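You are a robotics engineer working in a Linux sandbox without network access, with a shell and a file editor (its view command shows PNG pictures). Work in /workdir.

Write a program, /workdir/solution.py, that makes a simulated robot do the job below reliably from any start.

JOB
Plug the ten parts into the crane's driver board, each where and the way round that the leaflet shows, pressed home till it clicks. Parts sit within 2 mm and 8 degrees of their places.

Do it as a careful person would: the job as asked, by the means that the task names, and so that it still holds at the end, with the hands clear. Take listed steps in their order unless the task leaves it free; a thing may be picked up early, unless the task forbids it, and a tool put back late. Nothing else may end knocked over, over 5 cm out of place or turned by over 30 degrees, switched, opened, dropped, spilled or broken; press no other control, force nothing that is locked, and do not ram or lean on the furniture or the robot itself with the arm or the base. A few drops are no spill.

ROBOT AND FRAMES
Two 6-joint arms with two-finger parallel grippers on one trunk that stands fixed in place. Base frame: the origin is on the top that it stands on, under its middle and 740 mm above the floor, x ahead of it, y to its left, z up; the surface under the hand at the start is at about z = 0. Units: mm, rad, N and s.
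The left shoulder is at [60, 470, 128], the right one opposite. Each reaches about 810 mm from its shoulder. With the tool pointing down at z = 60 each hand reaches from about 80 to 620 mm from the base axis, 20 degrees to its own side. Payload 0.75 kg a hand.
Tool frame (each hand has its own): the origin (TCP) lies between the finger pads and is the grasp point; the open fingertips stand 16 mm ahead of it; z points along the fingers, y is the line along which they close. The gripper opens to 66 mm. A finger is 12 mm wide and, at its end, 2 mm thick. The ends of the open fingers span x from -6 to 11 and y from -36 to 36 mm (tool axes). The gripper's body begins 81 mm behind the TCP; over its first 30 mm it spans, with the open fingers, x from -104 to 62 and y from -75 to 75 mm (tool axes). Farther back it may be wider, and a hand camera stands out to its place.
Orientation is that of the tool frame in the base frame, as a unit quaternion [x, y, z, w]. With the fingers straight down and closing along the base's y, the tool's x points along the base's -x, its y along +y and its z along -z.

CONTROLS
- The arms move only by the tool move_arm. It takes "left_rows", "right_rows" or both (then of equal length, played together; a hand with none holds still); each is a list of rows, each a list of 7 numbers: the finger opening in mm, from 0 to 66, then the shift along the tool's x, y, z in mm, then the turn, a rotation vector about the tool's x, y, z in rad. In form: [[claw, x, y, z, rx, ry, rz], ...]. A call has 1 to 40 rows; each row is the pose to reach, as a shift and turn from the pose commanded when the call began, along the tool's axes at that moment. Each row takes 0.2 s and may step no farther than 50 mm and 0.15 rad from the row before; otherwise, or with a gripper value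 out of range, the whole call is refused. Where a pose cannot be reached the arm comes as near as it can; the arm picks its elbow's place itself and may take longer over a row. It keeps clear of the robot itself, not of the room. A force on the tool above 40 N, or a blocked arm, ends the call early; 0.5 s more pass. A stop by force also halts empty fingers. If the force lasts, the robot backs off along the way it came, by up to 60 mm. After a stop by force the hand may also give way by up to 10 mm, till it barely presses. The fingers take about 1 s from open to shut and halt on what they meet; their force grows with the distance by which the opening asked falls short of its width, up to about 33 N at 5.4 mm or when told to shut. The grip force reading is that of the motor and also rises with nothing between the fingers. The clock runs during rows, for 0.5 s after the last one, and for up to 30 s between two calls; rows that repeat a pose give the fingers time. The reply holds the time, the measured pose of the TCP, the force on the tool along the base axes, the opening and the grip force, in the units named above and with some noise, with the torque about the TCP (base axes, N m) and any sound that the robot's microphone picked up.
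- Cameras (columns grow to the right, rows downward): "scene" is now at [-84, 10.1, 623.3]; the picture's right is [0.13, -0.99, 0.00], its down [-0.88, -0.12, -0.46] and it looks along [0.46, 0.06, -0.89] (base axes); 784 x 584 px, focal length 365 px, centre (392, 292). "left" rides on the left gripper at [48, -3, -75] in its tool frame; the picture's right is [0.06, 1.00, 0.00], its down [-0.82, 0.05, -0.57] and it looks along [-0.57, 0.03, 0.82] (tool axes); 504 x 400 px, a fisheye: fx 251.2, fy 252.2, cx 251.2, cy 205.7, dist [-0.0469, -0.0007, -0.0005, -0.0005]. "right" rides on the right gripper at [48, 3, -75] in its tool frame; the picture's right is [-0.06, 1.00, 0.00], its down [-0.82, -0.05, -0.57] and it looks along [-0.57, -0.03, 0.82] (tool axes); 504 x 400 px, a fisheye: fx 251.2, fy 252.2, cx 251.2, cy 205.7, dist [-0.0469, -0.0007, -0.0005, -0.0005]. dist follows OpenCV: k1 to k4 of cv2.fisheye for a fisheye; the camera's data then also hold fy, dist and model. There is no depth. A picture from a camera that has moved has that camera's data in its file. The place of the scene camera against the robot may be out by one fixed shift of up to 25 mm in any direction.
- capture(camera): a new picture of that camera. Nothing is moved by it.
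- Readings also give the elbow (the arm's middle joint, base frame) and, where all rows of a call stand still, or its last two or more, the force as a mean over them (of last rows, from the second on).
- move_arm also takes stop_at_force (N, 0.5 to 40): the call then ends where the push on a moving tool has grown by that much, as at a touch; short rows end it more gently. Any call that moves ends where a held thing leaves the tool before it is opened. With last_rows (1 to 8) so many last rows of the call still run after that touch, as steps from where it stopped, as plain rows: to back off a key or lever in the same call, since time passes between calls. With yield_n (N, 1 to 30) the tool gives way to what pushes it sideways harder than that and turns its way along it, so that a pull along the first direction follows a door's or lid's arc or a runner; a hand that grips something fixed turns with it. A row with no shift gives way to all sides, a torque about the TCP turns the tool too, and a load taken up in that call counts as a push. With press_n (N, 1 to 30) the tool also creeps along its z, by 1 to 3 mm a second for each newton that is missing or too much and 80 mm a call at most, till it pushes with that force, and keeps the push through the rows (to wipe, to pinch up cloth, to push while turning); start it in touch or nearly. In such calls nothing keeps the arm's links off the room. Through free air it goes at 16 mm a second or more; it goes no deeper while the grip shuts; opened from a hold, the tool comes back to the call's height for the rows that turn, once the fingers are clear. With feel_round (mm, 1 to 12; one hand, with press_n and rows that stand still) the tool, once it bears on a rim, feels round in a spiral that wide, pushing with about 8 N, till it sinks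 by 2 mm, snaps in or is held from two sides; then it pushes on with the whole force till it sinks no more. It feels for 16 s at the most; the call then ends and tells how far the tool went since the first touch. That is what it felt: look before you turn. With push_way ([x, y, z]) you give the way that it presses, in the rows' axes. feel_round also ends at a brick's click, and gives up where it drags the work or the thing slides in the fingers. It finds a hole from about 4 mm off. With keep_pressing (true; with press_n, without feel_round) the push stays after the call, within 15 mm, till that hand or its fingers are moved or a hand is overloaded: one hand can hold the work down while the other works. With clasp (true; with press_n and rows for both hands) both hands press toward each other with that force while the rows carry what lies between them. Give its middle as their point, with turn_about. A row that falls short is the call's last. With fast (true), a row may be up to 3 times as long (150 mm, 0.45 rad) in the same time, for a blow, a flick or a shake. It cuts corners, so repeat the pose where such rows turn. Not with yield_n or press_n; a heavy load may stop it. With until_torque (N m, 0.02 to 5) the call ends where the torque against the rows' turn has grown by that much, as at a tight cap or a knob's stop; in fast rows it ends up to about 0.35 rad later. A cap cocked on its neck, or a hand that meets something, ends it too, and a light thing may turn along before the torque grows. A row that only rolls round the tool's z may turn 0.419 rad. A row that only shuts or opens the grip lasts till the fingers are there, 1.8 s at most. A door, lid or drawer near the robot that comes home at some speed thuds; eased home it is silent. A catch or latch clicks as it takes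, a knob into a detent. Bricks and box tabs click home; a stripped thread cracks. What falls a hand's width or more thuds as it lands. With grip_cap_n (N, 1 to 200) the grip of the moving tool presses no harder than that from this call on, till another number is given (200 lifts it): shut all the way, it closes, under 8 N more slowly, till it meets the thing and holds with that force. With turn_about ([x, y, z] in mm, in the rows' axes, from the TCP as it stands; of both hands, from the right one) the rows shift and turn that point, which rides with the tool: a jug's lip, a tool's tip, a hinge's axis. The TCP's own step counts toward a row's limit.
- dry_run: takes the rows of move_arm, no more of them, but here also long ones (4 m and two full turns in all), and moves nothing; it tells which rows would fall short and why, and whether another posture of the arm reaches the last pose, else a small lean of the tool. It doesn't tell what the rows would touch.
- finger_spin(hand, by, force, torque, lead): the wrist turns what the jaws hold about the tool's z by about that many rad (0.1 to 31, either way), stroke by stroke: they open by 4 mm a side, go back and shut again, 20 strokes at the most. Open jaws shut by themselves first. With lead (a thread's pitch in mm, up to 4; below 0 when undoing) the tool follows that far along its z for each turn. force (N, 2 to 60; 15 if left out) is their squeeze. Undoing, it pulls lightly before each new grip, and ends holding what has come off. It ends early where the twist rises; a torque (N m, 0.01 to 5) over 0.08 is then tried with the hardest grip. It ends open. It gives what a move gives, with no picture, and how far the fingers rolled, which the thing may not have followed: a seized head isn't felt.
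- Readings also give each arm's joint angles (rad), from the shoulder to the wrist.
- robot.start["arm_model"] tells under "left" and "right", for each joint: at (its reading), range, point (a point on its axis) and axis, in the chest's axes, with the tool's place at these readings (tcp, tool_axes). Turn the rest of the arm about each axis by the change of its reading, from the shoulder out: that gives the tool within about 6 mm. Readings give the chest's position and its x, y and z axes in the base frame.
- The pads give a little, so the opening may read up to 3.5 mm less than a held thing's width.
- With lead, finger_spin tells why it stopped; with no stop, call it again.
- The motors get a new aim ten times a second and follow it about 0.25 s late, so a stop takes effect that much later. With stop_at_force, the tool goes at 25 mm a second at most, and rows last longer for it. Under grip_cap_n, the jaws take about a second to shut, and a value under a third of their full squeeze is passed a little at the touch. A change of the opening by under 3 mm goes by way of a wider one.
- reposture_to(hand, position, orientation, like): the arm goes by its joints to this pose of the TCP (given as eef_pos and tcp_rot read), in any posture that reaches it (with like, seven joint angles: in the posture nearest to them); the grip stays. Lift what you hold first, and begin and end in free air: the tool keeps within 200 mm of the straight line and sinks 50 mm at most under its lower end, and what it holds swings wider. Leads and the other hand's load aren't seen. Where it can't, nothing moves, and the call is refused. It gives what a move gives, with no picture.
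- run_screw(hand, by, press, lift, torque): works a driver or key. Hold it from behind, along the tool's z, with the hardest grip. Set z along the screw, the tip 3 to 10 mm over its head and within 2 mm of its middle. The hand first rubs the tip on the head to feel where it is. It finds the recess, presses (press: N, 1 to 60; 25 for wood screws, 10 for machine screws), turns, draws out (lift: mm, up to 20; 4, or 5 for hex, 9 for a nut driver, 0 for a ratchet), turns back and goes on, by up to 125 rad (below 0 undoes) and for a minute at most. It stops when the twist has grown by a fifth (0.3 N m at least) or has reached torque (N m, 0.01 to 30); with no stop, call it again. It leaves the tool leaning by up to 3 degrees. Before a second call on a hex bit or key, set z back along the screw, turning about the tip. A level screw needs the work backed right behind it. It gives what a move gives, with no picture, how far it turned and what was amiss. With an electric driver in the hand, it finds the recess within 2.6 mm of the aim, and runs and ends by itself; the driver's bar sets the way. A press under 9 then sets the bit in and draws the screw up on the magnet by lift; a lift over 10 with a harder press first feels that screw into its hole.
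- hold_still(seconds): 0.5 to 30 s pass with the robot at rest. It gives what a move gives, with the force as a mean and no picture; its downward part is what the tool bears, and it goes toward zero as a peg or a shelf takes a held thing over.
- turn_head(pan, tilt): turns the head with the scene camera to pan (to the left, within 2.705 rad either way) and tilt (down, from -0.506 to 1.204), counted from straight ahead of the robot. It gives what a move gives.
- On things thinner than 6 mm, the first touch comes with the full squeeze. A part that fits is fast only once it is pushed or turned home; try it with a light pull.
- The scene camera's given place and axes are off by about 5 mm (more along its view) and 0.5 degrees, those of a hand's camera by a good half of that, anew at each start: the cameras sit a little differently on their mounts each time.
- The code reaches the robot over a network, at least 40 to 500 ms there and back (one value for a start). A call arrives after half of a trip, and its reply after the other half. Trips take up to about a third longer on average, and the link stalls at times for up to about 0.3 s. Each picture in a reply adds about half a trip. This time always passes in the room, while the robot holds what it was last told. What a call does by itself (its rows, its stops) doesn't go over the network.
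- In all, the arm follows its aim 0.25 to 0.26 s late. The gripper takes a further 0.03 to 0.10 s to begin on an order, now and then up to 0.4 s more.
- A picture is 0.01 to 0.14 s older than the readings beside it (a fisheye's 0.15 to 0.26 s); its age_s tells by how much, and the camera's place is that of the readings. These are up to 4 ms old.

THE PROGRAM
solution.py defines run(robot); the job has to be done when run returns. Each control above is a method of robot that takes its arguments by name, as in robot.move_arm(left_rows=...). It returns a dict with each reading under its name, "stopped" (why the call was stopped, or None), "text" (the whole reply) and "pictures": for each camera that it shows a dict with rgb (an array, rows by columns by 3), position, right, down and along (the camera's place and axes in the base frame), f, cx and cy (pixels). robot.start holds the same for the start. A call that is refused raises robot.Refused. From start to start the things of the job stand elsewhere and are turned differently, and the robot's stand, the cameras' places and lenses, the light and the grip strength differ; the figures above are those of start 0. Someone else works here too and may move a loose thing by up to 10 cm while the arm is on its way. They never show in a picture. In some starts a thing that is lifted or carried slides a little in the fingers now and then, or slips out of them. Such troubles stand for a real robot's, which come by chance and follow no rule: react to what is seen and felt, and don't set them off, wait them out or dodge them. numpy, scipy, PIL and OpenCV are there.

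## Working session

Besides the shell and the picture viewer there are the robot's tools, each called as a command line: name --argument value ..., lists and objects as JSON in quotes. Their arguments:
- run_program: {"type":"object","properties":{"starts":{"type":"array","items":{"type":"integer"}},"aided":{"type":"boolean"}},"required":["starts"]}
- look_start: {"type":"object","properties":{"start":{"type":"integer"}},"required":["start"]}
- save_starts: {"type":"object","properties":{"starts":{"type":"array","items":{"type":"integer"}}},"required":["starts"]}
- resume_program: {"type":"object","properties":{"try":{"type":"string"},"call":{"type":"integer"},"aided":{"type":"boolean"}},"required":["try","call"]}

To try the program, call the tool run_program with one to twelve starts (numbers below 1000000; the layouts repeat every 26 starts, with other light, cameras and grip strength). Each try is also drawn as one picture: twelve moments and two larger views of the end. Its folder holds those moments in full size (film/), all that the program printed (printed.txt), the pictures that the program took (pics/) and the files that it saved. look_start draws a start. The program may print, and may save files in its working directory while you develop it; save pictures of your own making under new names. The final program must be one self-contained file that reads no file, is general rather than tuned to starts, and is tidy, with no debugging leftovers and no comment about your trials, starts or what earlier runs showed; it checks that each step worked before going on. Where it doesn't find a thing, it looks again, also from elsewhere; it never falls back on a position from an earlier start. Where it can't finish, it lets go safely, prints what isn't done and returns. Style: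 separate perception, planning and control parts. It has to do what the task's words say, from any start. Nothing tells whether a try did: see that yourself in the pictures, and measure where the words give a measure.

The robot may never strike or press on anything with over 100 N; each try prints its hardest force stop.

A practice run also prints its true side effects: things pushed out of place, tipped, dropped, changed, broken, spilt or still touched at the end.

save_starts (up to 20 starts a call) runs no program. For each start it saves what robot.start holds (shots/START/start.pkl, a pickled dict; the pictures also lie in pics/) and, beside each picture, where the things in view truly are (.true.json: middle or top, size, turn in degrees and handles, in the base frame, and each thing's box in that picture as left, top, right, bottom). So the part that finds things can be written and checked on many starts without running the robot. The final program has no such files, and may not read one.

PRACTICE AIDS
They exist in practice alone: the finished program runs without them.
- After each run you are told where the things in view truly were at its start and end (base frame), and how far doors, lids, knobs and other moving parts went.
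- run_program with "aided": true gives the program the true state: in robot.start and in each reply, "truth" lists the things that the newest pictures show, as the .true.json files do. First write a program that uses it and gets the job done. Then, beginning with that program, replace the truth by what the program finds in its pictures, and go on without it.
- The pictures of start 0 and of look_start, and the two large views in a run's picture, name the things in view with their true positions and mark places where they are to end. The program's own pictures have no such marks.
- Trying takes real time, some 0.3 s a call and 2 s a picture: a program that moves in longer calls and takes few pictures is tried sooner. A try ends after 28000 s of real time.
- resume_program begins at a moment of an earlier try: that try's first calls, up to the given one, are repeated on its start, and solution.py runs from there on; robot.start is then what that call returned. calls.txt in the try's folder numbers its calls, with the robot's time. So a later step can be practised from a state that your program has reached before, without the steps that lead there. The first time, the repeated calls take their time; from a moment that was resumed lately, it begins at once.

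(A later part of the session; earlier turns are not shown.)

```bash
cd /workdir; cat src/24_parts.py src/25_bench.py
```

```text
# ---- A part from close by --------------------------------------------------------------

TINT_BINS = 48
TINT_GRID = np.stack(np.meshgrid(*[np.linspace(-1, 1, 2 * TINT_BINS + 1)] * 2), -1)


def tint_density(tints, own):
    """How likely tints are on a surface of its own tint, which gloss may pale."""
    strength = norm(np.array(own))
    if strength < 0.1:
        return np.exp(-0.5 * (norm(tints - own) / 0.07) ** 2) * 12
    along = tints @ unit(np.array(own))
    across = tints @ unit(np.array([-own[1], own[0]]))
    paling = np.interp(along / strength, (0.1, 0.3, 0.6, 0.8, 1.25, 1.5), (0, 0.15, 0.5, 1, 1, 0))
    return np.exp(-0.5 * (across / 0.08) ** 2) * paling * 8


def edge_profiles(image, pixels, normals, reach):
    """Offsets along the normals, in half pixels, and the image's values there."""
    offsets = np.arange(-2 * reach - 4, 2 * reach + 5) / 2
    lines = pixels[:, None] + offsets[:, None] * normals[:, None]
    aside = normals[:, None, ::-1] * [0.7, -0.7]
    return offsets, (sample(image, lines + aside) + sample(image, lines - aside)) / 2


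def strongest_steps(offsets, steps, merit):
    """For each profile the offset, size and merit of the best local maximum of its steps."""
    peaks = (steps[:, 1:-1] >= steps[:, :-2]) & (steps[:, 1:-1] > steps[:, 2:])
    merit = merit[:, 1:-1] * peaks
    rows, best = np.arange(len(steps)), merit.argmax(1)
    fine = peak_offset(*(steps[rows, best + k] for k in range(3)))
    return offsets[best + 1] + fine / 2, steps[rows, best + 1], merit[rows, best]


class PartView:
    """The piece of a picture round one part, and how each pixel suits the part's looks.

    Poses are given in any frame in which `camera` is the camera's pose.
    """

    FINE = 3  # drawing cells per pixel

    def __init__(self, picture, camera, kind, near, slack=10):
        self.picture, self.kind, self.to_camera = picture, kind, invert(camera)
        middle = apply(self.to_camera, near)
        self.scale = picture.focal[0] / norm(middle)
        half = self.scale * (kind.shape.radius + slack) + 6
        size = np.array(picture.rgb.shape[1::-1])
        self.origin = np.clip(picture.pixels(middle) - half, 0, size - 16).astype(int)
        end = np.clip(picture.pixels(middle) + half, self.origin + 16, size).astype(int)
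        window = np.s_[self.origin[1]:end[1], self.origin[0]:end[0]]
        self.rgb = picture.rgb[window].astype(np.float32)
        self.open = picture.hidden[window] == 0
        self.suits = self._suits() * self.open
        self.body = (self.suits[BODY] + self.open) / 2
        self.layers = np.dstack([cv2.GaussianBlur(self.rgb, (0, 0), 0.5), self.body]).astype(np.float32)

    def _suits(self):
        soft = cv2.GaussianBlur(self.rgb, (0, 0), 0.7)
        tints, light = tint(soft), soft.max(2)
        rim = np.ones(light.shape, bool)
        inset = min(light.shape) // 7
        rim[inset:-inset, inset:-inset] = False
        cells = np.rint((tints + 1) * TINT_BINS).astype(int)
        around = np.zeros(TINT_GRID.shape[:2], np.float32)
        np.add.at(around, (cells[rim][:, 1], cells[rim][:, 0]), TINT_BINS ** 2 / rim.sum())
        around = 0.9 * cv2.GaussianBlur(around, (0, 0), 1.2) + 0.1 * cv2.GaussianBlur(around, (0, 0), 3)
        around = around[cells[..., 1], cells[..., 0]] + 0.15
        body, tab, grey = (1 - around / (around + tint_density(tints, own))
                           for own in (self.kind.tint, FUSE.tint, KNOB.tint))
        level = np.percentile(light[rim], 70)
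        dark = np.interp(light / level, (0.25, 0.55), (1, 0))
        if self.kind is KNOB:
            dark = np.interp(light / level, (0.1, 0.25), (1, 0))
            body *= 1 - 0.5 * dark
        else:
            dark = np.maximum(dark, 0.7 * grey) * (1 - body)
        ripple = np.abs(light - cv2.medianBlur(light.astype(np.uint8), 7)) / (light + 30)
        busy = np.interp(cv2.GaussianBlur(ripple, (0, 0), 1.5), (0.012, 0.05), (0, 1))
        return np.array([0 * body, 2 * body - 1, 1.5 * np.maximum(body, busy) - 0.6, 1.1 * dark - 0.5,
                         0.7 * np.maximum(grey, busy * (1 - body)) - 0.25, 1.2 * busy * (1 - body) - 0.5, 2 * tab - 1])

    def draw(self, part):
        """The look of each pixel if the part has that pose."""
        in_camera = self.to_camera @ part
        pieces = self.kind.shape.far_to_near(invert(in_camera)[:3, 3])
        corners = self.picture.pixels(apply(in_camera, np.concatenate([p.corners for p in pieces])))
        corners = np.rint(((corners - self.origin) * self.FINE + self.FINE // 2) * 8).astype(np.int32)
        looks = np.zeros(np.multiply(self.open.shape, self.FINE), np.uint8)
        for piece in pieces:
            own, corners = corners[:len(piece.corners)], corners[len(piece.corners):]
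            cv2.fillConvexPoly(looks, cv2.convexHull(own), piece.look, shift=3)
        return looks[self.FINE // 2::self.FINE, self.FINE // 2::self.FINE]

    def cover(self, looks):
        """How well the drawn looks suit the picture, in square mm."""
        return np.take_along_axis(self.suits, looks[None], 0).sum() / self.scale ** 2

    def area(self, part):
        return (1 + np.sum((self.draw(part) != AIR) & self.open)) / self.scale ** 2

    def slide(self, part):
        """The part moved sideways, at its height, to where it suits best; and its cover there."""
        looks = self.draw(part)
        x, y, width, height = cv2.boundingRect(np.ascontiguousarray(looks))
        if width == 0:
            return part, -np.inf
        looks = looks[y:y + height, x:x + width]
        cover = sum(cv2.matchTemplate(self.suits[look].astype(np.float32), (looks == look).astype(np.float32),
                                      cv2.TM_CCORR) for look in np.unique(looks) if look != AIR)
        _, best, _, at = cv2.minMaxLoc(cover)
        camera, middle = invert(self.to_camera), apply(part, self.kind.shape.centre)
        ray = camera[:3, :3] @ self.picture.rays(self.picture.pixels(apply(self.to_camera, middle)) + at - (x, y))
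        there = camera[:3, 3] + ray * (middle[2] - camera[2, 3]) / ray[2]
        return shifted(part, there - middle), best / self.scale ** 2

    def edges(self, part, reach):
        """Seeks the part's edges in the picture.

        Returns how far each was found from its place (pixels), how that changes with a nudge of
        the part, a weight, and the clarity of the edge.
        """
        shape, in_camera = self.kind.shape, self.to_camera @ part
        index, front = shape.visible_edges(invert(in_camera)[:3, 3])
        pixels, motion = self.picture.motion(in_camera, shape.points[index])
        along = np.einsum("nij,nj->ni", motion[..., :3], shape.along[index])
        normals = unit(along[:, ::-1] * [1, -1])
        rates = np.einsum("ni,nij->nj", normals, motion)
        widths = np.where(front, np.abs(np.einsum("nj,nfj->nf", rates[:, :3], shape.extents[index])), 99).min(1)
        local = pixels - self.origin
        sides = sample(np.ascontiguousarray(self.draw(part)), local[:, None] + [[-1.3], [1.3]] * normals[:, None],
                       cv2.INTER_NEAREST)
        crease = front.all(1)
        weight = np.where(crease, 0.7 * (widths > 3), np.where((widths > 0.7) & (widths < 3.5), 0.5, 1))
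        weight *= np.where(np.isin(sides, (BODY, RIBS)).any(1), 1, 0.6 * ~crease) * (sides != PINS).all(1).clip(0.4)
        weight *= np.minimum(norm(along) / self.scale + 0.2, 1) * self.picture.shows(pixels)

        offsets, values = edge_profiles(self.layers, local, normals, reach)
        colour, body = values[..., :3], values[..., 3]
        steps = norm(colour[:, 4:-2] - colour[:, 2:-4])
        relative = steps / (colour[:, 3:-3].max(2) + 40)
        wanted = (sides == BODY) + 0.5 * (sides == RIBS)
        fitting = (1 - np.abs(body[:, :-6] - wanted[:, :1])) * (1 - np.abs(body[:, 6:] - wanted[:, 1:]))
        nearness = np.exp(-0.5 * (offsets[3:-3] / reach) ** 2)
        clarity = relative / (relative + 0.06) * (0.25 + 0.75 * np.sqrt(fitting.clip(0)))
        miss, _, merit = strongest_steps(offsets[3:-3], steps, clarity * nearness)
        return miss, rates, weight, merit

    def score(self, part):
        """How well the pose explains the picture, by area and by edges, in square mm."""
        miss, _, weight, clarity = self.edges(part, 1.5)
        return self.cover(self.draw(part)) + 3 * np.sum(weight * (clarity * np.exp(-(miss / 0.9) ** 2) - 0.2))


def fit_part(views, part, pull, reaches=(5, 3, 2, 1.5)):
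    """Refines a part's pose on its edges. `pull(pose)` gives residuals of what else is known."""
    for reach in reaches:
        miss, rates, weight, clarity = map(np.concatenate, zip(*(v.edges(part, reach) for v in views)))
        known = pull(part)
        known_rates = np.array([pull(part @ nudge(1e-4 * axis)) - known for axis in np.eye(6)]).T * 1e4
        damping = np.diag([0.3] * 3 + [6.0] * 3)
        step = np.zeros(6)
        for spread in (reach, reach / 2, reach / 3, reach / 4):
            trust = weight * clarity / np.hypot(1, (miss - rates @ step) / spread)
            step = np.linalg.lstsq(np.r_[rates * trust[:, None], known_rates, damping],
                                   np.r_[miss * trust, -known, np.zeros(6)], rcond=None)[0]
        part = part @ nudge(step)
    return part


def resting(kind, up, floor, level):
    """The pull toward lying on the floor with that axis up, level to within that angle."""
    height = kind.middle(kind.lying(up, 0, Z * floor))[2]
    return lambda part: np.r_[part[:2, :3] @ up / level, (kind.middle(part)[2] - height) / (1.5 + 20 * level)]


def staying(kind, part, shifts, turns):
    """The pull toward a pose, to within those shifts and turns along the outer frame's axes."""
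    return lambda moved: np.r_[(kind.middle(moved) - kind.middle(part)) / shifts,
                               rotvec(moved[:3, :3] @ part[:3, :3].T) / turns]


def mean_score(views, part):
    return np.mean([view.score(part) for view in views])


def certainty(views, part):
    """The score as a share of the part's area in the pictures."""
    return mean_score(views, part) / np.mean([view.area(part) for view in views])


def locate_part(views, near, floor, keep=7):
    """The poses that a part lying about may have, best first, each with its score."""
    kind, guesses = views[0].kind, []
    for up in kind.ups:
        for yaw in np.arange(0, 360 / (kind.turns if up[2] else 1), 15) * DEG:
            guesses.append((*views[0].slide(kind.lying(up, yaw, [*near[:2], floor])), up))
    chosen = []
    for guess, _, up in sorted(guesses, key=lambda g: -g[1]):
        if len(chosen) < keep and all(turn_angle(guess, other) > 25 * DEG for other, _ in chosen):
            chosen.append((guess, up))
    found = []
    for guess, up in chosen:
        level = fit_part(views, guess, resting(kind, up, floor, 0.7 * DEG), (5, 3, 2))
        leaning = fit_part(views, level, resting(kind, up, floor, 13 * DEG), (5, 4, 3, 2, 1.5))
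        found += [(mean_score(views, level), level), (0.95 * mean_score(views, leaning), leaning)]
    return sorted(found, key=lambda f: -f[0])


def identify_part(pictures, kind, near, floors):
    """A loose part's pose and views, and by what share that beats the best other reading."""
    def readings(sort):
        views = [PartView(picture, picture.pose, sort, near, slack) for picture in pictures]
        return views, sorted((found for floor in floors for found in locate_part(views, near, floor)),
                             key=lambda found: -found[0])

    slack = 12
    views, found = readings(kind)
    best, part = found[0]
    rivals = [score for score, other in found
              if min(turn_angle(other, same) for same in kind.alike(part)) > 35 * DEG]
    if kind in (SHORT_PLUG, LONG_PLUG):
        rivals.append(readings(LONG_PLUG if kind is SHORT_PLUG else SHORT_PLUG)[1][0][0])
    return part, views, (best - max(rivals, default=0)) / max(best, 1)


def relocate_part(picture, kind, part):
    """The pose of a part that should still lie as it did, and how certain that is."""
    view = PartView(picture, picture.pose, kind, kind.middle(part), 8)
    pull = staying(kind, part, (3, 3, 0.4), np.array([0.5, 0.5, 3]) * DEG)
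    found = max((fit_part([view], start, pull) for start in (part, view.slide(part)[0])), key=view.score)
    return found, certainty([view], found)


def neighbours_of(views, part):
    """Boxes round the other small things near a part: what stands out in all its pictures."""
    kind, odd, own = views[0].kind, 1, True
    middle = kind.middle(part)
    for picture in (view.picture for view in views):
        table = TableView(picture, middle[:2] - 80, middle[:2] + 79, kind.bottom(part) + 5)
        outline = picture.on_level(picture.pixels(apply(invert(picture.pose) @ part, kind.shape.corners)),
                                   table.places[0, 0, 2])
        cells = np.rint((outline - table.places[0, 0])[:, 1::-1] / table.CELL).astype(np.int32)
        behind = grown(cv2.fillConvexPoly(np.zeros(table.odd.shape, np.uint8), cv2.convexHull(cells), 1), 5)
        odd, own = np.minimum(odd, np.where(behind | ~table.seen, 1, table.odd)), own & (behind | ~table.seen)
    return table.small_things(odd * ~own)


def locate_held(picture, mount, kind, expected, sure):
    """The pose in the hand of a gripped part, and how certain that is.

    The fingers centre and square the part; within their plane it may have slid and turned.
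    """
    closing = max(np.r_[expected[:3, :2].T, -expected[:3, :2].T], key=lambda axis: axis[1])
    waist = apply(expected, Z * kind.waist)
    expected = shifted(turned(expected, swing(closing, Y), waist), -waist * Y)
    view = PartView(picture, mount, kind, kind.middle(expected), 9)
    pull = staying(kind, expected, (1.5, 1, 0.6) if sure else (4, 1, 3), np.array([0.7, 2 if sure else 10, 1]) * DEG)
    starts = [expected] if sure else [
        shifted(turned(expected, rot(Y * turn * DEG), waist), (x, 0, z))
        for x, z, turn in itertools.product((-3, 0, 3), (-2, 2), (-12, 0, 12))]
    held = max((fit_part([view], start, pull) for start in starts), key=view.score)
    return held, certainty([view], held)


# ---- What is known of the bench --------------------------------------------------------

class Bench:
    """The places of the board and of everything round it, kept up to date from pictures."""

    def __init__(self):
        self.board, self.mat, self.seated = None, None, []
        self.leaflet, self.heap, self.loose = [], [], []
        self.view, self.odd, self.open = None, None, None
        self.landmarks = []

    def add_landmark(self, seen, true):
        """Notes where a point of the last survey truly lies, to correct the scene camera."""
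        picture = self.view.picture
        ray = unit(seen - picture.pose[:3, 3])
        across = EYE - np.outer(ray, ray)
        self.landmarks.append((across, across @ (true - picture.read_pose[:3, 3])))

    def _camera_shift(self):
        rows, values = zip((0.2 * EYE, 0 * Z), *self.landmarks)
        return np.linalg.lstsq(np.concatenate(rows), np.concatenate(values), rcond=None)[0]

    def survey(self, picture):
        """Takes in a picture from the scene camera, with both arms at rest."""
        picture.pose = shifted(picture.read_pose, self._camera_shift())
        self.view = view = TableView(picture)
        if self.board is None:
            return
        mat = view.mat()
        self.mat = self.mat if mat is None else mat
        behind, leaflet = view.leaflet(view.pink if self.mat is None else view.covered_by(self.mat_block(), 4))
        cloth, self.heap = view.heap()
        self.leaflet = leaflet or self.leaflet
        self.open = self.within_reach(view) & ~behind & ~grown(cloth, 5)
        self.odd = view.odd * self.open
        self.loose = view.small_things(self.odd)

    def within_reach(self, view):
        """The cells of a view where a loose part may be sought."""
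        x, y, _ = np.moveaxis(view.places, 2, 0)
        return ((x > 20) & (x < 690) & (np.abs(y) < 450) & (np.hypot(x, y) > 62) & (np.hypot(x - 60, np.abs(y) - 470) > 150)
                & ~view.covered_by((self.board, *PLATE), 4))

    def mat_block(self):
        return self.mat, np.r_[-MAT_HALF, -MAT_TOP], np.r_[MAT_HALF, 0]

    def off_mat(self, places):
        """How far places are outside the mat."""
        if self.mat is None:
            return np.zeros(np.shape(places)[:-1])
        return box_distance(apply(invert(self.mat), places)[..., :2], -MAT_HALF, MAT_HALF)

    def floors(self, place):
        """The heights that the floor may have under a part."""
        off = self.off_mat(place)
        return [0.0] * bool(off > -18) + [MAT_TOP] * bool(off < 18)

    def board_blocks(self, without=None):
        """What stands on the board, in the board's frame."""
        return ([socket.block() for socket in SOCKETS if socket is not without]
                + [socket.kind.block(socket.seat()) for socket in self.seated if socket is not without])

    def fixed_blocks(self):
        slabs = [(np.eye(4), *PLATE), (np.eye(4), np.r_[-BOARD_HALF, -10], np.r_[BOARD_HALF, 0])]
        return ([(self.board @ frame, low, high) for frame, low, high in slabs + self.board_blocks()]
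                + self.leaflet + list(ROBOT_BLOCKS))

    def loose_blocks(self, away_from=None, by=0.0):
        things = [block for block in self.loose if away_from is None or norm((block[0][:3, 3] - away_from)[:2]) > by]
        return things + self.heap + ([] if self.mat is None else [self.mat_block()])

    def free_spots(self, count=14):
        """Level, plain and roomy points of the floor between the arms, each with its room."""
        view = self.view
        plain = cv2.medianBlur(((view.wood | view.pink | view.pale) & self.open).astype(np.uint8), 5) > 0
        plain |= np.abs(self.off_mat(view.places)) < 8
        plain &= self.open & ~opened(self.odd > 0.6, 3)
        room = cv2.distanceTransform(plain.astype(np.uint8), cv2.DIST_L2, 3) * view.CELL
        off = self.off_mat(view.places)
        if self.mat is not None:
            room = np.minimum(room, np.abs(off) + 12)
        x, y, _ = np.moveaxis(view.places, 2, 0)
        merit = np.where(room > 32, np.minimum(room, 60) - np.hypot(x - 270, 1.5 * (y - 20)) / 10, -np.inf)
        merit -= np.maximum(190 - np.hypot(x, y), 0) / 3
        spots = []
        while len(spots) < count and merit.max() > -np.inf:
            at = np.unravel_index(merit.argmax(), merit.shape)
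            on_mat = off[at] < 0 if self.mat is not None else not view.wood[at]
            spots.append((np.array([x[at], y[at], MAT_TOP * on_mat]), room[at]))
            merit[np.hypot(x - x[at], y - y[at]) < 55] = -np.inf
        return spots
```

```bash
cd /workdir; cat src/30_room.py src/31_route.py src/40_arm.py
```

```text
# ======================================================================================
# Planning
# ======================================================================================

class Room:
    """The table and the boxes (pose, low corner, high corner) that a hand has to keep off."""

    def __init__(self, blocks):
        frames, lows, highs = map(np.array, zip(*blocks))
        self.axes, self.halves = frames[:, :3, :3], (highs - lows) / 2
        self.middles = frames[:, :3, 3] + np.einsum("nij,nj->ni", self.axes, (lows + highs) / 2)

    def _distances(self, points, which):
        local = (points[None] - self.middles[which, None]) @ self.axes[which]
        return box_distance(local, -self.halves[which, None], self.halves[which, None])

    def gaps(self, points, horizon=45.0):
        """How far each point is from anything, up to the horizon."""
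        middle = points.mean(0)
        near = self._distances(middle[None], np.s_[:])[:, 0] < norm(points - middle).max() + horizon
        near &= self.middles[:, 2] + np.sum(np.abs(self.axes[:, 2]) * self.halves, 1) > points[:, 2].min() - horizon
        return np.minimum(self._distances(points, near).min(0, initial=horizon), points[:, 2])

    def clearance(self, tool, hand):
        """By how much the hand has more room than it needs. `hand` comes from hand_points()."""
        points, needs = apply(tool, hand[0]), hand[1]
        return min(np.min(self.gaps(points[some]) - needs[some]) for some in (needs < 3, needs >= 3))

    def arm_clearance(self, model, q, hand):
        """The same for hand and forearm in a posture. `model` is the arm's calibration."""
        elbow, wrist, _ = model.kinematics.links(q)
        return min(self.clearance(model.tool(q), hand), self.gaps(np.linspace(elbow, wrist, 7), 70).min() - 45)


def facing(yaw, pitch=0.0, roll=0.0):
    """The hand's orientation: down, leant forward by pitch and sideways by roll, turned by yaw."""
    return rot(Z * yaw) @ rot(-Y * pitch) @ rot(X * roll) @ TOOL_DOWN


# ---- Paths -----------------------------------------------------------------------------

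def raised(model, q, hand, height):
    """The posture with the shoulder drawn back till all of the hand is that high."""
    for _ in range(3):
        rise = height - apply(model.tool(q), hand[0])[:, 2].min()
        q = q - np.eye(6)[1] * max(rise, 0) / model.lever(q)
    return q


def plan_path(room, model, hand, start, goal, hub):
    """The postures that lead to the goal: straight if that is clear, else over the top or by the hub."""
    def shortfall(path):
        postures = np.concatenate([np.linspace(a, b, 2 + int(np.max(np.abs(b - a) * (16, 16, 14, 6, 6, 4))))
                                   for a, b in zip([start] + path, path)])
        places = np.array([model.tool(q)[:3, 3] for q in postures])
        room_left = np.array([room.arm_clearance(model, q, hand) for q in postures])
        wanted = np.minimum(*(room_left[end] - 2 + 0.25 * norm((places - places[end])[:, :2]) for end in (0, -1)))
        return np.max(np.minimum(wanted, 16) - room_left)

    low, high = ([raised(model, q, hand, height) for q in (start, goal)] for height in (75, 125))
    tried = []
    for between in ([], low, high, [low[0], hub, low[1]],
                    [high[0], np.r_[hub[:3], start[3:]], hub, np.r_[hub[:3], goal[3:]], high[1]]):
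        tried.append((shortfall(between + [goal]), between + [goal]))
        if tried[-1][0] <= 0:
            break
    return min(tried, key=lambda option: option[0])[1]


# ---- Places to look from ---------------------------------------------------------------

def viewing(turn, mount, target, distance, ahead=-0.1):
    """The tool's pose from which its camera sees the target, well clear of the fingers."""
    return pose(turn, target - turn @ (mount[:3, 3] + distance * unit(np.array([ahead, 0, 1]))))


def plan_calibration(room, model, start, count):
    """Postures to see the board from, varied enough to tell the arm's errors apart."""
    random, postures, board = np.random.default_rng(0), [], model.board[:3, 3]
    for _ in range(6000):
        yaw, pitch, roll, distance, ahead = random.uniform((-np.pi, -0.6, -0.7, 170, -0.45), (np.pi, 1, 0.7, 310, -0.15))
        tool = viewing(facing(yaw, pitch, roll), model.mount, board, distance, ahead)
        q = model.joints(tool)
        if (model.kinematics.leeway(q) > 0 and 0.6 < unit((tool @ model.mount)[:3, 3] - board)[2] < 0.95
                and apply(tool, OPEN_HAND[0])[:, 2].min() > 75 and room.arm_clearance(model, q, OPEN_HAND) > 22):
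            postures.append(q)
        if len(postures) == 100:
            break
    left, tour = [postures[index] for index in model.most_telling(postures, count)], [start]
    while left:
        tour.append(left.pop(np.argmin([np.abs(q - tour[-1]).max() for q in left])))
    return tour[1:]


def plan_view(room, model, target, distance, eyes=()):
    """A posture to see the target from at a slant, well apart from earlier eyes; or None."""
    outward, options = heading(target - model.kinematics.shoulder), []
    for aside, pitch, farther in itertools.product(np.arange(-3, 3.1, 0.3), (25, 12, 38, 50, -15), (1, 1.3)):
        tool = viewing(facing(outward + aside, pitch * DEG), model.mount, target, distance * farther)
        ray = unit((tool @ model.mount)[:3, 3] - target)
        apart = min([np.arccos(min(ray @ unit(eye - target), 1)) for eye in eyes], default=1)
        cost = 0.4 * abs(abs(aside) - 0.6) + abs(pitch - 25) / 40 + 2 * farther + 6 * max(0.55 - apart, 0)
        options.append((cost, tool))
    for _, tool in sorted(options, key=lambda option: option[0]):
        q = model.joints(tool)
        if model.kinematics.leeway(q) > 0.02 and room.arm_clearance(model, q, OPEN_HAND) > 12:
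            return q
    return None


# ---- Grasps, and the way of a part to its socket ---------------------------------------

@dataclass
class Grasp:
    tool: np.ndarray  # in the part's frame
    width: float
    cost: float

    @property
    def opening(self):
        return self.width + 14


def grasps_of(kind):
    """Grips across either level axis of the part, from all round that axis."""
    grasps = []
    for across, sign, pitch in itertools.product((0, 1), (1, -1), np.arange(-165, 181, 15) * DEG):
        closing, side = sign * EYE[across], EYE[1 - across]
        along = -Z * np.cos(pitch) + side * np.sin(pitch)
        beyond = 3 * abs(np.sin(pitch)) + FINGER_HALF * abs(np.cos(pitch)) - kind.girth[1 - across] / 2
        back = max(beyond + (0.4 if kind is FUSE else 2), 0) * np.sign(np.sin(pitch).round(6))
        tip = Z * kind.waist + 3 * along - back * side
        tool = pose(np.c_[np.cross(closing, along), closing, along], tip) @ pose(shift=-FINGER_TIP)
        grasps.append(Grasp(tool, kind.girth[across], 0.15 * (kind.girth[across] > 1.5 * kind.girth[1 - across])))
    return grasps


def lean_cost(tools):
    """What speaks against gripping or letting go with the hand leant like this."""
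    lean, roll = np.arccos(np.clip(-tools[..., 2, 2], -1, 1)), np.abs(tools[..., 2, 1])
    return np.where((lean < 52 * DEG) & (roll < 0.6), 0.5 * (lean / (45 * DEG)) ** 2 + 3 * roll ** 2, np.inf)


@dataclass
class Move:
    """One carry: by which arm, how gripped, and to where."""
    side: str
    grasp: Grasp
    goal: np.ndarray
    final: bool


class RoutePlanner:
    """Finds the cheapest chain of carries from where a part lies to its socket.

    Between two carries the part rests on a free spot, where the other arm may take it over or
    it is gripped anew from another side. Clearances are checked only along promising chains.
    """

    LONGEST = 4

    def __init__(self, socket, board, models, fixed, loose, spots):
        self.kind, self.models, self.fixed, self.loose = socket.kind, models, fixed, loose
        self.holds = [(side, grasp) for side in models for grasp in grasps_of(self.kind)]
        self.seats = self.kind.alike(board @ socket.seat())
        ups = (Y, -Y) if self.kind is FUSE else (Z, X, -X, Y, -Y)
        self.rests = [(self.kind.lying(up, yaw, place), max(60 - room, 0) / 60 + 0.01 * rank + self._tippiness(up))
                      for rank, (place, room) in enumerate(spots) for up in ups for yaw in np.arange(0, 360, 30) * DEG]

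    def _tippiness(self, up):
        if up[2] or self.kind is FUSE:
            return 0
        return 0.3 * (np.abs(up[:2]) @ self.kind.girth) / min(self.kind.girth)

    def _reach_costs(self, places):
        tools = places[:, None] @ np.array([grasp.tool for _, grasp in self.holds])
        costs = lean_cost(tools)
        costs[-len(self.seats):] *= 1 if self.kind is FUSE else 7
        for side, model in self.models.items():
            some = np.isfinite(costs) & np.array([side == other for other, _ in self.holds])
            q = model.joints(tools[some])
            leeway = model.kinematics.leeway(q)
            costs[some] += np.where(leeway > 0.04, np.maximum(0.25 - leeway, 0) + 0.03 * np.abs(q[:, 5]), np.inf)
        costs[-len(self.seats):, [side != "left" for side, _ in self.holds]] = np.inf
        return costs

    def _clearance_cost(self, part, hold, seated):
        side, grasp = self.holds[hold]
        tool, hand = part @ grasp.tool, hand_points(grasp.width + RELEASE if seated else grasp.opening)
        room_left = self.fixed[side].arm_clearance(self.models[side], self.models[side].joints(tool), hand)
        if room_left < -4:
            return np.inf
        return max(2 - room_left, 0) ** 2 / 20 + min(max(3 - self.loose.clearance(tool, hand), 0) / 8, 1.5)

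    def _cheapest(self, costs):
        """The cheapest chain, as pairs of place and hold for each grip and each release."""
        carrying = np.array([1 + grasp.cost for _, grasp in self.holds])
        staying_there = np.r_[np.inf, [cost for _, cost in self.rests], np.zeros(len(self.seats))]
        totals, steps, best = np.r_[0, np.full(len(costs) - 1, np.inf)], [], (np.inf, 0, 0)
        for count in range(1, self.LONGEST + 1):
            gripped = totals[:, None] + costs
            released = gripped.min(0) + carrying + costs
            steps.append((gripped.argmin(0), released.argmin(1)))
            totals = released.min(1) + staying_there
            seat = len(costs) - len(self.seats) + totals[-len(self.seats):].argmin()
            best = min(best, (totals[seat], count, seat))
            totals[-len(self.seats):] = np.inf
        _, count, place = best
        chain = []
        for source, hold in reversed(steps[:count]):
            chain = [(source[hold[place]], hold[place]), (place, hold[place])] + chain
            place = chain[0][0]
        return chain

    def first_move(self, part, sides, failed):
        """The best chain's first carry, by an arm of those sides, or None. `failed` lists tool poses to shun."""
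        places = np.array([part] + [rest for rest, _ in self.rests] + self.seats)
        costs, checked = self._reach_costs(places), set()
        costs[0, [side not in sides for side, _ in self.holds]] = np.inf
        for (index, (_, grasp)), tool in itertools.product(enumerate(self.holds), failed):
            miss = difference(tool, part @ grasp.tool)
            costs[0, index] += 0.8 * (norm(miss[:3]) < 20 and norm(miss[3:]) < 25 * DEG)
        pending = {(0, hold) for hold in np.flatnonzero(np.isfinite(costs[0]))}
        for _ in range(150):
            for place, hold in pending:
                costs[place, hold] += self._clearance_cost(places[place], hold, place > len(self.rests))
            checked |= pending
            chain = self._cheapest(costs)
            pending = set(chain) - checked
            if not pending:
                break
        if not chain:
            return None
        place, hold = chain[1]
        return Move(*self.holds[hold], places[place], place > len(self.rests))


# ---- Feeling for a socket --------------------------------------------------------------

class MouthSearch:
    """Where the part has to come down to enter its socket, given where it did not."""

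    STEP, PLAY = 0.15, 0.6

    def __init__(self, unsure):
        """`unsure` is the level direction in which the part's place in the hand is least known."""
        line = np.arange(-30, 31) * self.STEP
        self.offsets = np.stack(np.meshgrid(line, line), -1)
        along, across = self.offsets @ unsure, self.offsets @ (unsure[::-1] * [1, -1])
        self.belief = sum(share * np.exp(-0.5 * ((along / 1.4) ** 2 + across ** 2) / spread ** 2) / spread ** 2
                          for share, spread in ((0.8, 0.5), (0.2, 1.2)))

    def missed(self, offset):
        self.belief *= 1 - 0.85 * np.exp(-(norm(self.offsets - offset) / self.PLAY) ** 3)

    def best(self):
        chance = cv2.GaussianBlur(self.belief, (0, 0), 0.4 / self.STEP)
        return self.offsets[np.unravel_index(chance.argmax(), chance.shape)]


# ======================================================================================
# Control
# ======================================================================================

class Setback(Exception):
    """A step did not work."""


class Arm:
    """One arm with its gripper and camera. Poses are true ones, by way of the calibration.

    Friction holds each joint until its aim is off by more than a band. The shoulder's band is by
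    far the widest, so fine work is split: the other joints line up, then the shoulder alone sinks.
    """

    BAND = np.array([(-2, -31, -5, -5, -4, -2), (3, 10, 8, 1, 4, 3)]) * 1e-3
    STIFFNESS = np.array([100, 265, 227, 15, 40, 10]) * 1e3  # N mm per rad
    SHOULDER = np.eye(6)[1]
    ROW_SHIFT, ROW_TURN, ROWS = 46.0, 0.145, 40

    def __init__(self, robot, side, rest):
        self.robot, self.side = robot, side
        self.kinematics = Kinematics(robot.start, side)
        self.sounds = []
        self._read(robot.start)
        self.aim, self.opening = self.q, WIDE_OPEN
        self.gains = white_balance(robot.start["pictures"][side])
        camera = Picture(robot.start["pictures"][side]).read_pose
        self.model = Calibration(self.kinematics, invert(self.kinematics.forward(self.q)) @ camera)
        self.rest = self.kinematics.inverse(rest)

    def _read(self, reply):
        turn = Rotation.from_quat(reply[f"{self.side}_tcp_rot"]).as_matrix()
        self.q = self.kinematics.inverse(pose(turn, reply[f"{self.side}_eef_pos"]))
        self.width = reply[f"{self.side}_grip_width"]
        for heard in re.findall(r"heard:(.*)", reply["text"]):
            self.sounds += re.findall(r"snap|click|pop", heard)

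    @property
    def tool(self):
        return self.model.tool(self.q)

    @property
    def latched(self):
        """Whether the last thing heard was a part clicking home."""
        return bool(self.sounds) and self.sounds[-1] != "pop"

    def look(self):
        picture = Picture(self.robot.capture(camera=self.side)["pictures"][self.side], self.gains)
        picture.pose = self.model.tool(self.model.joints_of(picture)) @ self.model.mount
        picture.hidden = finger_mask(picture, self.model.mount, self.width)
        return picture

    def _steps(self, aims, pace):
        """The aims with as many between them as keeps each row within its limits."""
        steps = [self.aim]
        for goal in aims:
            count, longest = 1, np.inf
            while longest > 1:
                between = np.linspace(steps[-1], goal, count + 1)
                tools = [self.kinematics.forward(q) for q in between]
                longest = max(max(norm((a - b)[:3, 3]) / self.ROW_SHIFT, turn_angle(a, b) / self.ROW_TURN)
                              for a, b in zip(tools, tools[1:])) / pace
                count = int(np.ceil(count * longest))
            steps += list(between[1:])
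        return steps[1:]

    def play(self, aims, pace=1.0, rest=0):
        """Sends the joints' aims along a path, and holds the last for so many rows."""
        steps = self._steps([*aims, *[aims[-1]] * rest], pace)
        for first in range(0, len(steps), self.ROWS):
            some, origin = steps[first:first + self.ROWS], self.kinematics.forward(self.aim)
            rows = [[float(self.opening), *difference(origin, self.kinematics.forward(q)).tolist()] for q in some]
            reply = self.robot.move_arm(**{f"{self.side}_rows": rows})
            self._read(reply)
            if reply["stopped"]:
                self.aim = self.q
                raise Setback(reply["stopped"])
            self.aim = some[-1]

    def _lag(self, way):
        """How far the aims have to be ahead of the joints to move them that way, or to rest them."""
        return self.BAND.mean(0) + np.clip(way / 0.002, -1, 1) * np.ptp(self.BAND, axis=0) / 2

    def follow(self, path, pace=1.0, rest=0):
        """Goes through postures, having first taken up the joints' slack."""
        ways = np.diff([self.q, *path], axis=0)
        aims = [q + self._lag(way) for q, way in zip(path, ways) if np.any(way)]
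        self.play([self.q + self._lag(next((way for way in ways if np.any(way)), 0))] + aims, pace, rest)

    def glide(self, tool, pace=0.4, rest=0):
        """Goes to a pose nearby in a straight line."""
        start, way = self.tool, difference(self.tool, tool)
        shares = np.linspace(0, 1, 2 + int(norm(way[:3]) / (self.ROW_SHIFT * pace)))[1:]
        self.follow([self.model.joints(start @ nudge(share * way)) for share in shares], pace, rest)

    def landing(self, point, height):
        """Where a point of the tool comes to that height if only the shoulder moves."""
        q = self.q
        for _ in range(2):
            q = q + self.SHOULDER * (apply(self.model.tool(q), point)[2] - height) / self.model.lever(q)
        return self.model.tool(q)

    def line_up(self, tool, point, within, tries):
        """Sets all joints but the shoulder so that sinking brings the tool's point to its place."""
        goal, place = self.model.joints(tool), apply(tool, point)
        for attempt in range(tries):
            landing = self.landing(point, place[2])
            if norm(apply(landing, point) - place) < within * (1 + attempt / 4) and turn_angle(landing, tool) < within / 25:
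                return
            way, slack = goal - self.q, self.aim - self.q
            lag = self._lag(way)
            stuck = (attempt > 0) & (np.abs(way) > 0.002) & (way * (slack - lag) > 0)
            self.play([np.where(self.SHOULDER, self.q + self._lag(0), goal + np.where(stuck, (slack + lag) / 2, lag))])

    def sink(self, depth, stride=4.0):
        """Lowers the tool by the shoulder alone, that far or till it bears lightly; tells if it bears."""
        lever, aim = self.model.lever(self.q), self.q + self._lag(self.SHOULDER)
        end = self.q[1] + depth / lever
        while (end - self.q[1]) * lever > 0.5:
            if (aim[1] - self.q[1] - self.BAND[1, 1]) > 0.012:
                return True
            aim = aim + self.SHOULDER * np.clip((end - self.q[1]) * lever, 1.2, stride) / lever
            self.play([aim], 0.2)
        return False

    def rise(self, height):
        """Lifts the tool by the shoulder alone."""
        lever = self.model.lever(self.q)
        end, aim = self.q[1] - height / lever, self.q + self._lag(-self.SHOULDER)
        for _ in range(3):
            if (self.q[1] - end) * lever > 1:
                aim = aim + self.SHOULDER * (end - self.q[1])
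                self.play([aim], 0.3)

    def press(self, point, force):
        """Pushes a point of the tool straight down with about that force."""
        def height(q):
            return apply(self.model.tool(q), point)[2]
        torques = np.array([height(self.q) - height(self.q + 1e-4 * axis) for axis in np.eye(6)]) * 1e4 * force
        self.play([self.q + self._lag(self.SHOULDER) + torques / self.STIFFNESS], 0.15)

    def grip(self, opening):
        """Eases off whatever the tool bears on, then sets the fingers."""
        relaxed = self.q + self._lag(0)
        if opening > 0 and np.abs(self.aim - relaxed)[1] > 0.025:
            self.play([relaxed], 0.3)
        self.opening = min(opening, WIDE_OPEN)
        self.play([relaxed if opening > 0 else self.aim], rest=1)
```

```bash
cd /workdir; cat src/41_handling.py src/42_seek.py src/43_pick.py src/44_plug.py src/45_job.py
```

```text
# ---- Moving about and looking ----------------------------------------------------------

@dataclass
class Load:
    """A part in a hand."""
    kind: Kind
    width: float
    pose: np.ndarray  # in the tool's frame
    source: np.ndarray  # where it lay


class Station:
    """The robot at its bench: both arms, what is known round them, and safe travel."""

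    def __init__(self, robot):
        self.robot, self.bench, self.finder = robot, Bench(), BoardFinder()
        self.gains = white_balance(robot.start["pictures"]["scene"])
        self.arms = {"left": Arm(robot, "left", pose(facing(-0.4), (290, 380, 150))),
                     "right": Arm(robot, "right", pose(facing(0.6), (280, -350, 200)))}

    def fixed_blocks(self, arm):
        """What the arm must never touch, the other hand at its rest included."""
        others = [(other.model.tool(other.rest), np.array([-105, -78, -240]), np.array([65, 78, 20]))
                  for other in self.arms.values() if other is not arm]
        return self.bench.fixed_blocks() + others

    def room(self, arm):
        return Room(self.fixed_blocks(arm) + self.bench.loose_blocks())

    def travel(self, arm, goal, load=None, rest=2):
        """Takes an arm to a posture, with the other one out of the way."""
        if goal is not arm.rest:
            self.park(*(other for other in self.arms.values() if other is not arm))
        hand = hand_points(max(arm.width, arm.opening), load and apply(load.pose, load.kind.shape.corners))
        arm.follow(plan_path(self.room(arm), arm.model, hand, arm.q, goal, arm.rest), 1.0, rest)

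    def park(self, *arms):
        for arm in arms:
            if np.abs(arm.q - arm.rest).max() > 0.1:
                self.travel(arm, arm.rest, rest=0)

    def survey(self):
        self.park(*self.arms.values())
        self.bench.survey(Picture(self.robot.capture(camera="scene")["pictures"]["scene"], self.gains))

    def look_at(self, arm, target, distance, earlier=()):
        """A picture of the target from another side than the earlier ones, or None."""
        goal = plan_view(self.room(arm), arm.model, target, distance, [picture.pose[:3, 3] for picture in earlier])
        if goal is None:
            return None
        arm.opening = WIDE_OPEN
        self.travel(arm, goal)
        return arm.look()

    def get_ready(self):
        """Clears the view, finds the board and calibrates both arms on it."""
        for arm in self.arms.values():
            arm.follow([arm.rest])
        bench = self.bench
        for pan, tilt in ((0.4, 1.0), (-0.2, 1.0), (0.1, 0.85), (0.1, 1.1)):
            self.survey()
            bench.board = seen = rough_board(bench.view.picture)
            if seen is not None:
                break
            self.robot.turn_head(pan=pan, tilt=tilt)
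        else:
            raise Setback("the driver board is not in sight")
        bench.survey(bench.view.picture)
        self._calibrate(self.arms["left"], False)
        bench.board = self.arms["left"].model.board
        bench.add_landmark(seen[:3, 3], bench.board[:3, 3])
        bench.survey(bench.view.picture)
        self._calibrate(self.arms["right"], True)

    def _calibrate(self, arm, board_is_known):
        model = arm.model
        model.reset(self.bench.board, board_is_known)
        for count in (8, 14):
            for q in plan_calibration(self.room(arm), model, arm.q, count):
                self.travel(arm, q)
                picture = arm.look()
                ways_round = [model.board] + [model.board @ HALF_TURN] * (not board_is_known and not model.views)
                (guess, _), board = max(((self.finder.search(picture, invert(picture.pose) @ board), board)
                                         for board in ways_round), key=lambda option: option[0][1])
                found = self.finder.measure(picture, guess)
                if found and len(found[1]) > 8:
                    if not model.views:
                        model.reset(board, board_is_known)
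                    misfit = model.add_view(picture, *found[1:])
                    trace("cal", arm.side, len(found[1]), misfit)  # dev
            if len(model.views) >= 5:
                return
        raise Setback(f"the {arm.side} camera cannot read the board")


# ---- Finding a part --------------------------------------------------------------------

@dataclass
class Find:
    """A loose part as one arm has seen it."""
    kind: Kind
    arm: Arm
    pose: np.ndarray
    views: list
    neighbours: list

    @property
    def middle(self):
        return self.kind.middle(self.pose)


class Seeker:
    """Finds loose parts: roughly with the scene camera, then exactly with a hand's camera."""

    CLOSE, FAR, CERTAIN = 140, 280, 0.3

    def __init__(self, station):
        self.station, self.bench = station, station.bench

    def find(self, kind):
        self.station.survey()
        tried = []
        for place, from_scene in self._sightings(kind):
            if all(norm((place - other)[:2]) > 20 for other in tried) or not from_scene:
                tried.append(place)
                found = self.examine(kind, place, self._nearest_arm(place))
                if found:
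                    if from_scene and norm(found.middle - place) < 35:
                        self.bench.add_landmark(place, found.middle)
                    return found
        raise Setback(f"no loose {kind.name} is in sight")

    def _nearest_arm(self, place):
        left, right = self.station.arms.values()
        reach = [norm((place - arm.kinematics.shoulder)[:2]) for arm in (left, right)]
        return left if reach[0] < max(575, reach[1]) else right

    def _sightings(self, kind):
        """Places to examine: first by the scene camera, then by the hands' from all over the table."""
        for place, _ in self.bench.view.sightings(kind, self.bench.odd)[:3]:
            yield place, True
        for x, y in ((330, 0), (480, 100), (160, 80), (160, -140), (330, -220), (510, -260), (540, -70), (180, 280)):
            target = np.array([x, y, 0.0])
            picture = self.station.look_at(self._nearest_arm(target), target, self.FAR)
            if picture is not None:
                view, odd = self._flattened(picture, target, 150)
                for place, _ in view.sightings(kind, odd, 0.3)[:2]:
                    yield place, False

    def _flattened(self, picture, place, half):
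        view = TableView(picture, place[:2] - half, place[:2] + half - 1e-3, max(place[2], 8))
        return view, view.odd * self.bench.within_reach(view)

    def examine(self, kind, place, arm, doubt=45):
        """Looks closely for a part within so many mm of the place. Gives a Find or None."""
        pictures = [self.station.look_at(arm, place, self.CLOSE)]
        if pictures[0] is None:
            return None
        view, odd = self._flattened(pictures[0], place, 90)
        sightings = [(likeness * np.exp(-0.5 * (norm(at - place) / doubt) ** 2), at)
                     for at, likeness in view.sightings(kind, odd, 0.1) if norm(at - place) < 1.3 * doubt]
        place = max(sightings, key=lambda sighting: sighting[0], default=(0, place))[1]
        for _ in range(3):
            picture = self.station.look_at(arm, place, self.CLOSE, pictures)
            pictures = [picture] * (picture is not None) + pictures
            part, views, lead = identify_part(pictures, kind, place, self.bench.floors(place))
            sure = certainty(views, part)
            trace("examine", kind.name, arm.side, place, kind.middle(part), part[2, :3], sure, lead, views=views, part=part)  # dev
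            if sure < 0.6 * self.CERTAIN or lead < -0.1:
                return None
            place = kind.middle(part)
            if picture is None or (sure > self.CERTAIN and lead > 0.06):
                break
        if sure < self.CERTAIN or lead < 0:
            return None
        return Find(kind, arm, part, views, neighbours_of(views, part))


# ---- Picking up and putting down -------------------------------------------------------

class Carrier:
    """Grips parts and sets them down."""

    HOVER = 30.0

    def __init__(self, station):
        self.station = station

    def pick(self, found, grasp):
        """Grips and lifts a part, and measures how it sits in the hand."""
        arm, kind = found.arm, found.kind
        arm.opening = WIDE_OPEN
        self.station.travel(arm, arm.model.joints(shifted(found.pose @ grasp.tool, Z * self.HOVER)))
        part, sure = relocate_part(arm.look(), kind, found.pose)
        trace("hover", kind.middle(part) - found.middle, turn_angle(part, found.pose) / DEG, sure, part=part, kind=kind)  # dev
        if sure < 0.15:
            raise Setback(f"the {kind.name} is no longer where it was seen")
        tool = part @ grasp.tool
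        arm.grip(grasp.opening)
        arm.glide(shifted(tool, Z * 7))
        arm.line_up(tool, FINGER_TIP, 0.8, 3)
        arm.sink(arm.tool[2, 3] - tool[2, 3] + (4 if kind is FUSE else 0), 4 if kind is FUSE else 7)
        trace("at grasp", difference(tool, arm.tool)[:3], (arm.tool - tool)[2, 3])  # dev
        if arm.tool[2, 3] - tool[2, 3] > 4:
            raise Setback(f"the fingers met something beside the {kind.name}")
        arm.grip(0)
        expected = invert(arm.tool) @ part
        self._check_width(arm, kind, grasp.width)
        arm.glide(shifted(arm.tool, Z * 45), rest=2)
        load = Load(kind, grasp.width, expected, part)
        self.inspect(arm, load, arm.look())
        return load

    @staticmethod
    def _check_width(arm, kind, width):
        if not -3.2 < arm.width - width < 1.2:
            raise Setback(f"the {kind.name} is not square in the fingers, which are {arm.width:.0f} mm apart")

    def inspect(self, arm, load, picture):
        """Measures anew how the part sits in the hand."""
        self._check_width(arm, load.kind, load.width)
        firm, sure = locate_held(picture, arm.model.mount, load.kind, load.pose, True)
        slid, sure_if_slid = locate_held(picture, arm.model.mount, load.kind, load.pose, False)
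        trace("held", arm.width, load.kind.middle(firm) - load.kind.middle(load.pose), sure, load.kind.middle(slid) - load.kind.middle(load.pose), sure_if_slid, part=firm, slid=slid, expected=load.pose, kind=load.kind, mount=arm.model.mount)  # dev
        load.pose = slid if sure_if_slid > sure + 0.08 else firm
        if max(sure, sure_if_slid) < 0.1:
            raise Setback(f"the {load.kind.name} does not sit in the fingers as it should")

    def put_down(self, arm, load, goal):
        """Sets the part down till it bears on the floor, lets go and rises."""
        tool = goal @ invert(load.pose)
        self.station.travel(arm, arm.model.joints(shifted(tool, Z * self.HOVER)), load, rest=0)
        arm.glide(shifted(tool, Z * 6))
        arm.line_up(tool, FINGER_TIP, 1.5, 1)
        bears = arm.sink(arm.tool[2, 3] - tool[2, 3] + 10)
        trace("put", bears, (arm.tool - tool)[:3, 3])  # dev
        self.let_go(arm, load.width + 12)

    def let_go(self, arm, opening):
        arm.grip(opening)
        arm.glide(shifted(arm.tool, Z * 40))


# ---- Plugging in -----------------------------------------------------------------------

class Plugger:
    """Brings a held part into its socket and presses it till it clicks."""

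    HOVER, PECKS, FORCES = 24.0, 8, (7, 11, 15, 19, 23)

    def __init__(self, station, carrier):
        self.station, self.bench, self.carrier = station, station.bench, carrier

    def plug(self, arm, load, socket, goal):
        """`goal` tells which of the part's equal ways round is meant."""
        seat = invert(self.bench.board) @ goal
        arm.sounds.clear()
        search = None
        for _ in range(3):
            before = load.pose
            self._sight(arm, load, socket, seat)
            if search is None or norm((load.pose - before)[:3, 3]) > 0.8:
                search = MouthSearch(unit(np.cross(arm.tool[:3, 1], Z)[:2]))
            if self._seek_and_press(arm, load, socket, self.bench.board @ seat, search):
                self.carrier.let_go(arm, load.width + RELEASE)
                return
            arm.glide(shifted(arm.tool, Z * self.HOVER))
        raise Setback(f"the {load.kind.name} does not click into {socket.label}")

    def _sight(self, arm, load, socket, seat):
        """Hovers over the socket and measures board and part in one picture."""
        tool = shifted(self.bench.board @ seat, Z * (socket.depth + self.HOVER)) @ invert(load.pose)
        self.station.travel(arm, arm.model.joints(tool), load)
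        picture, board = arm.look(), self.bench.board
        self.carrier.inspect(arm, load, picture)
        blocks = self.bench.board_blocks() + [load.kind.block(invert(board) @ arm.tool @ load.pose)]
        found = self.station.finder.measure(picture, invert(picture.pose) @ board, (1, 0.3 * DEG), blocks, 3)
        trace("board", found and len(found[1]), found and (picture.pose @ found[0] @ seat - board @ seat)[:3, 3])  # dev
        if found:
            self.bench.board = picture.pose @ found[0]

    def _seek_and_press(self, arm, load, socket, home, search):
        """Sets the part down here and there till it enters, then presses. Tells if it clicked."""
        tips = load.pose[:3, 3]

        def offset():
            return apply(arm.tool, tips) - home[:3, 3]

        def tool_at(aside, height):
            return shifted(home, np.r_[aside, height]) @ invert(load.pose)

        rim = socket.depth
        arm.glide(tool_at(search.best(), rim + 5))
        for _ in range(self.PECKS):
            if offset()[2] < rim + 2:
                arm.rise(rim + 3.5 - offset()[2])
            arm.line_up(tool_at(search.best(), rim), tips, 0.3, 5)
            aimed = (apply(arm.landing(tips, home[2, 3] + rim), tips) - home[:3, 3])[:2]
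            arm.sink(offset()[2] - (rim - socket.depth) - 1)
            trace("peck", search.best(), aimed, offset(), rotvec(arm.tool @ load.pose @ invert(home)) / DEG, arm.sounds, tool=arm.tool)  # dev
            if arm.latched or offset()[2] < rim - 2.5:
                for force in self.FORCES:
                    if not arm.latched:
                        arm.press(tips, force)
                        trace("  press", force, offset(), arm.sounds)  # dev
                if arm.latched:
                    trace("home", load.kind.name, offset(), arm.tool[:3, :3].T @ offset(), tool=arm.tool)  # dev
                    return True
                search.missed(aimed)
                return False
            rim = offset()[2]
            search.missed((aimed + offset()[:2]) / 2)
        return False


# ---- The job ---------------------------------------------------------------------------

class Job:
    """Fills the sockets in the leaflet's order, checking each step and trying again where one fails."""

    SETBACKS, CARRIES = 5, 12

    def __init__(self, robot):
        self.station = Station(robot)
        self.bench, self.arms = self.station.bench, self.station.arms
        self.seeker, self.carrier = Seeker(self.station), Carrier(self.station)
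        self.plugger = Plugger(self.station, self.carrier)

    def run(self):
        self.station.get_ready()
        for socket in SOCKETS:
            if socket in self.bench.seated or skip(socket): continue  # dev
            checkpoint(self, socket)  # dev
            self._fill(socket)
        self.station.park(*self.arms.values())
        for socket in SOCKETS:
            if skip(socket): continue  # dev
            if socket not in self.bench.seated:
                print(f"Not done: no {socket.kind.name} is plugged into {socket.label}.")

    def _fill(self, socket):
        kind, failed, setbacks, found = socket.kind, [], 0, None
        for _ in range(self.CARRIES):
            load = move = None
            try:
                found, move = self._plan(socket, found or self.seeker.find(kind), failed)
                load = self.carrier.pick(found, move.grasp)
                if move.final:
                    self.plugger.plug(found.arm, load, socket, move.goal)
                    self.bench.seated.append(socket)
                    found.arm.play([found.arm.aim]); trace("after", found.arm.look() and "", part=self.bench.board @ socket.seat(), kind=kind)  # dev
                    return
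                self.carrier.put_down(found.arm, load, move.goal)
                place = kind.middle(move.goal)
                self.bench.loose = self.bench.loose_blocks(found.middle, 20)[:-len(self.bench.heap) - 1]
                found = self.seeker.examine(kind, place, self.seeker._nearest_arm(place), 20)
            except Setback as setback:
                print(f"{socket.label}: {setback}")
                if move:
                    failed.append(found.pose @ move.grasp.tool)
                    self._recover(found.arm, load)
                found, setbacks = None, setbacks + 1
                if setbacks == self.SETBACKS:
                    return

    def _plan(self, socket, found, failed):
        """The next carry, and the part as seen by the arm that is to make it."""
        fixed = {side: Room(self.station.fixed_blocks(arm)) for side, arm in self.arms.items()}
        models = {side: arm.model for side, arm in self.arms.items()}
        for sides in (list(self.arms), None):
            loose = Room(self.bench.loose_blocks(found.middle, 60) + found.neighbours + ROBOT_BLOCKS)
            planner = RoutePlanner(socket, self.bench.board, models, fixed, loose, self.bench.free_spots())
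            move = planner.first_move(found.pose, sides or [found.arm.side], failed)
            if move is None:
                raise Setback(f"no hand can get at the {socket.kind.name}")
            trace("plan", move.side, "final" if move.final else found.kind.middle(move.goal), move.goal[2, :3], "w", move.grasp.width, "along", move.grasp.tool[:3, 2], (found.pose @ move.grasp.tool)[:3, 2])  # dev
            if move.side == found.arm.side:
                break
            found = self.seeker.examine(socket.kind, found.middle, self.arms[move.side], 20)
            if found is None:
                raise Setback(f"the {move.side} hand does not see the {socket.kind.name}")
        return found, move

    def _recover(self, arm, load):
        """Empties the hand safely after a setback."""
        try:
            if load and arm.opening == 0 and arm.width > 3:
                self.carrier.put_down(arm, load, load.source)
            else:
                self.carrier.let_go(arm, max(arm.width + 10, arm.opening))
        except Setback:
            arm.grip(arm.width + 10)


def run(robot):
    Job(robot).run()
```

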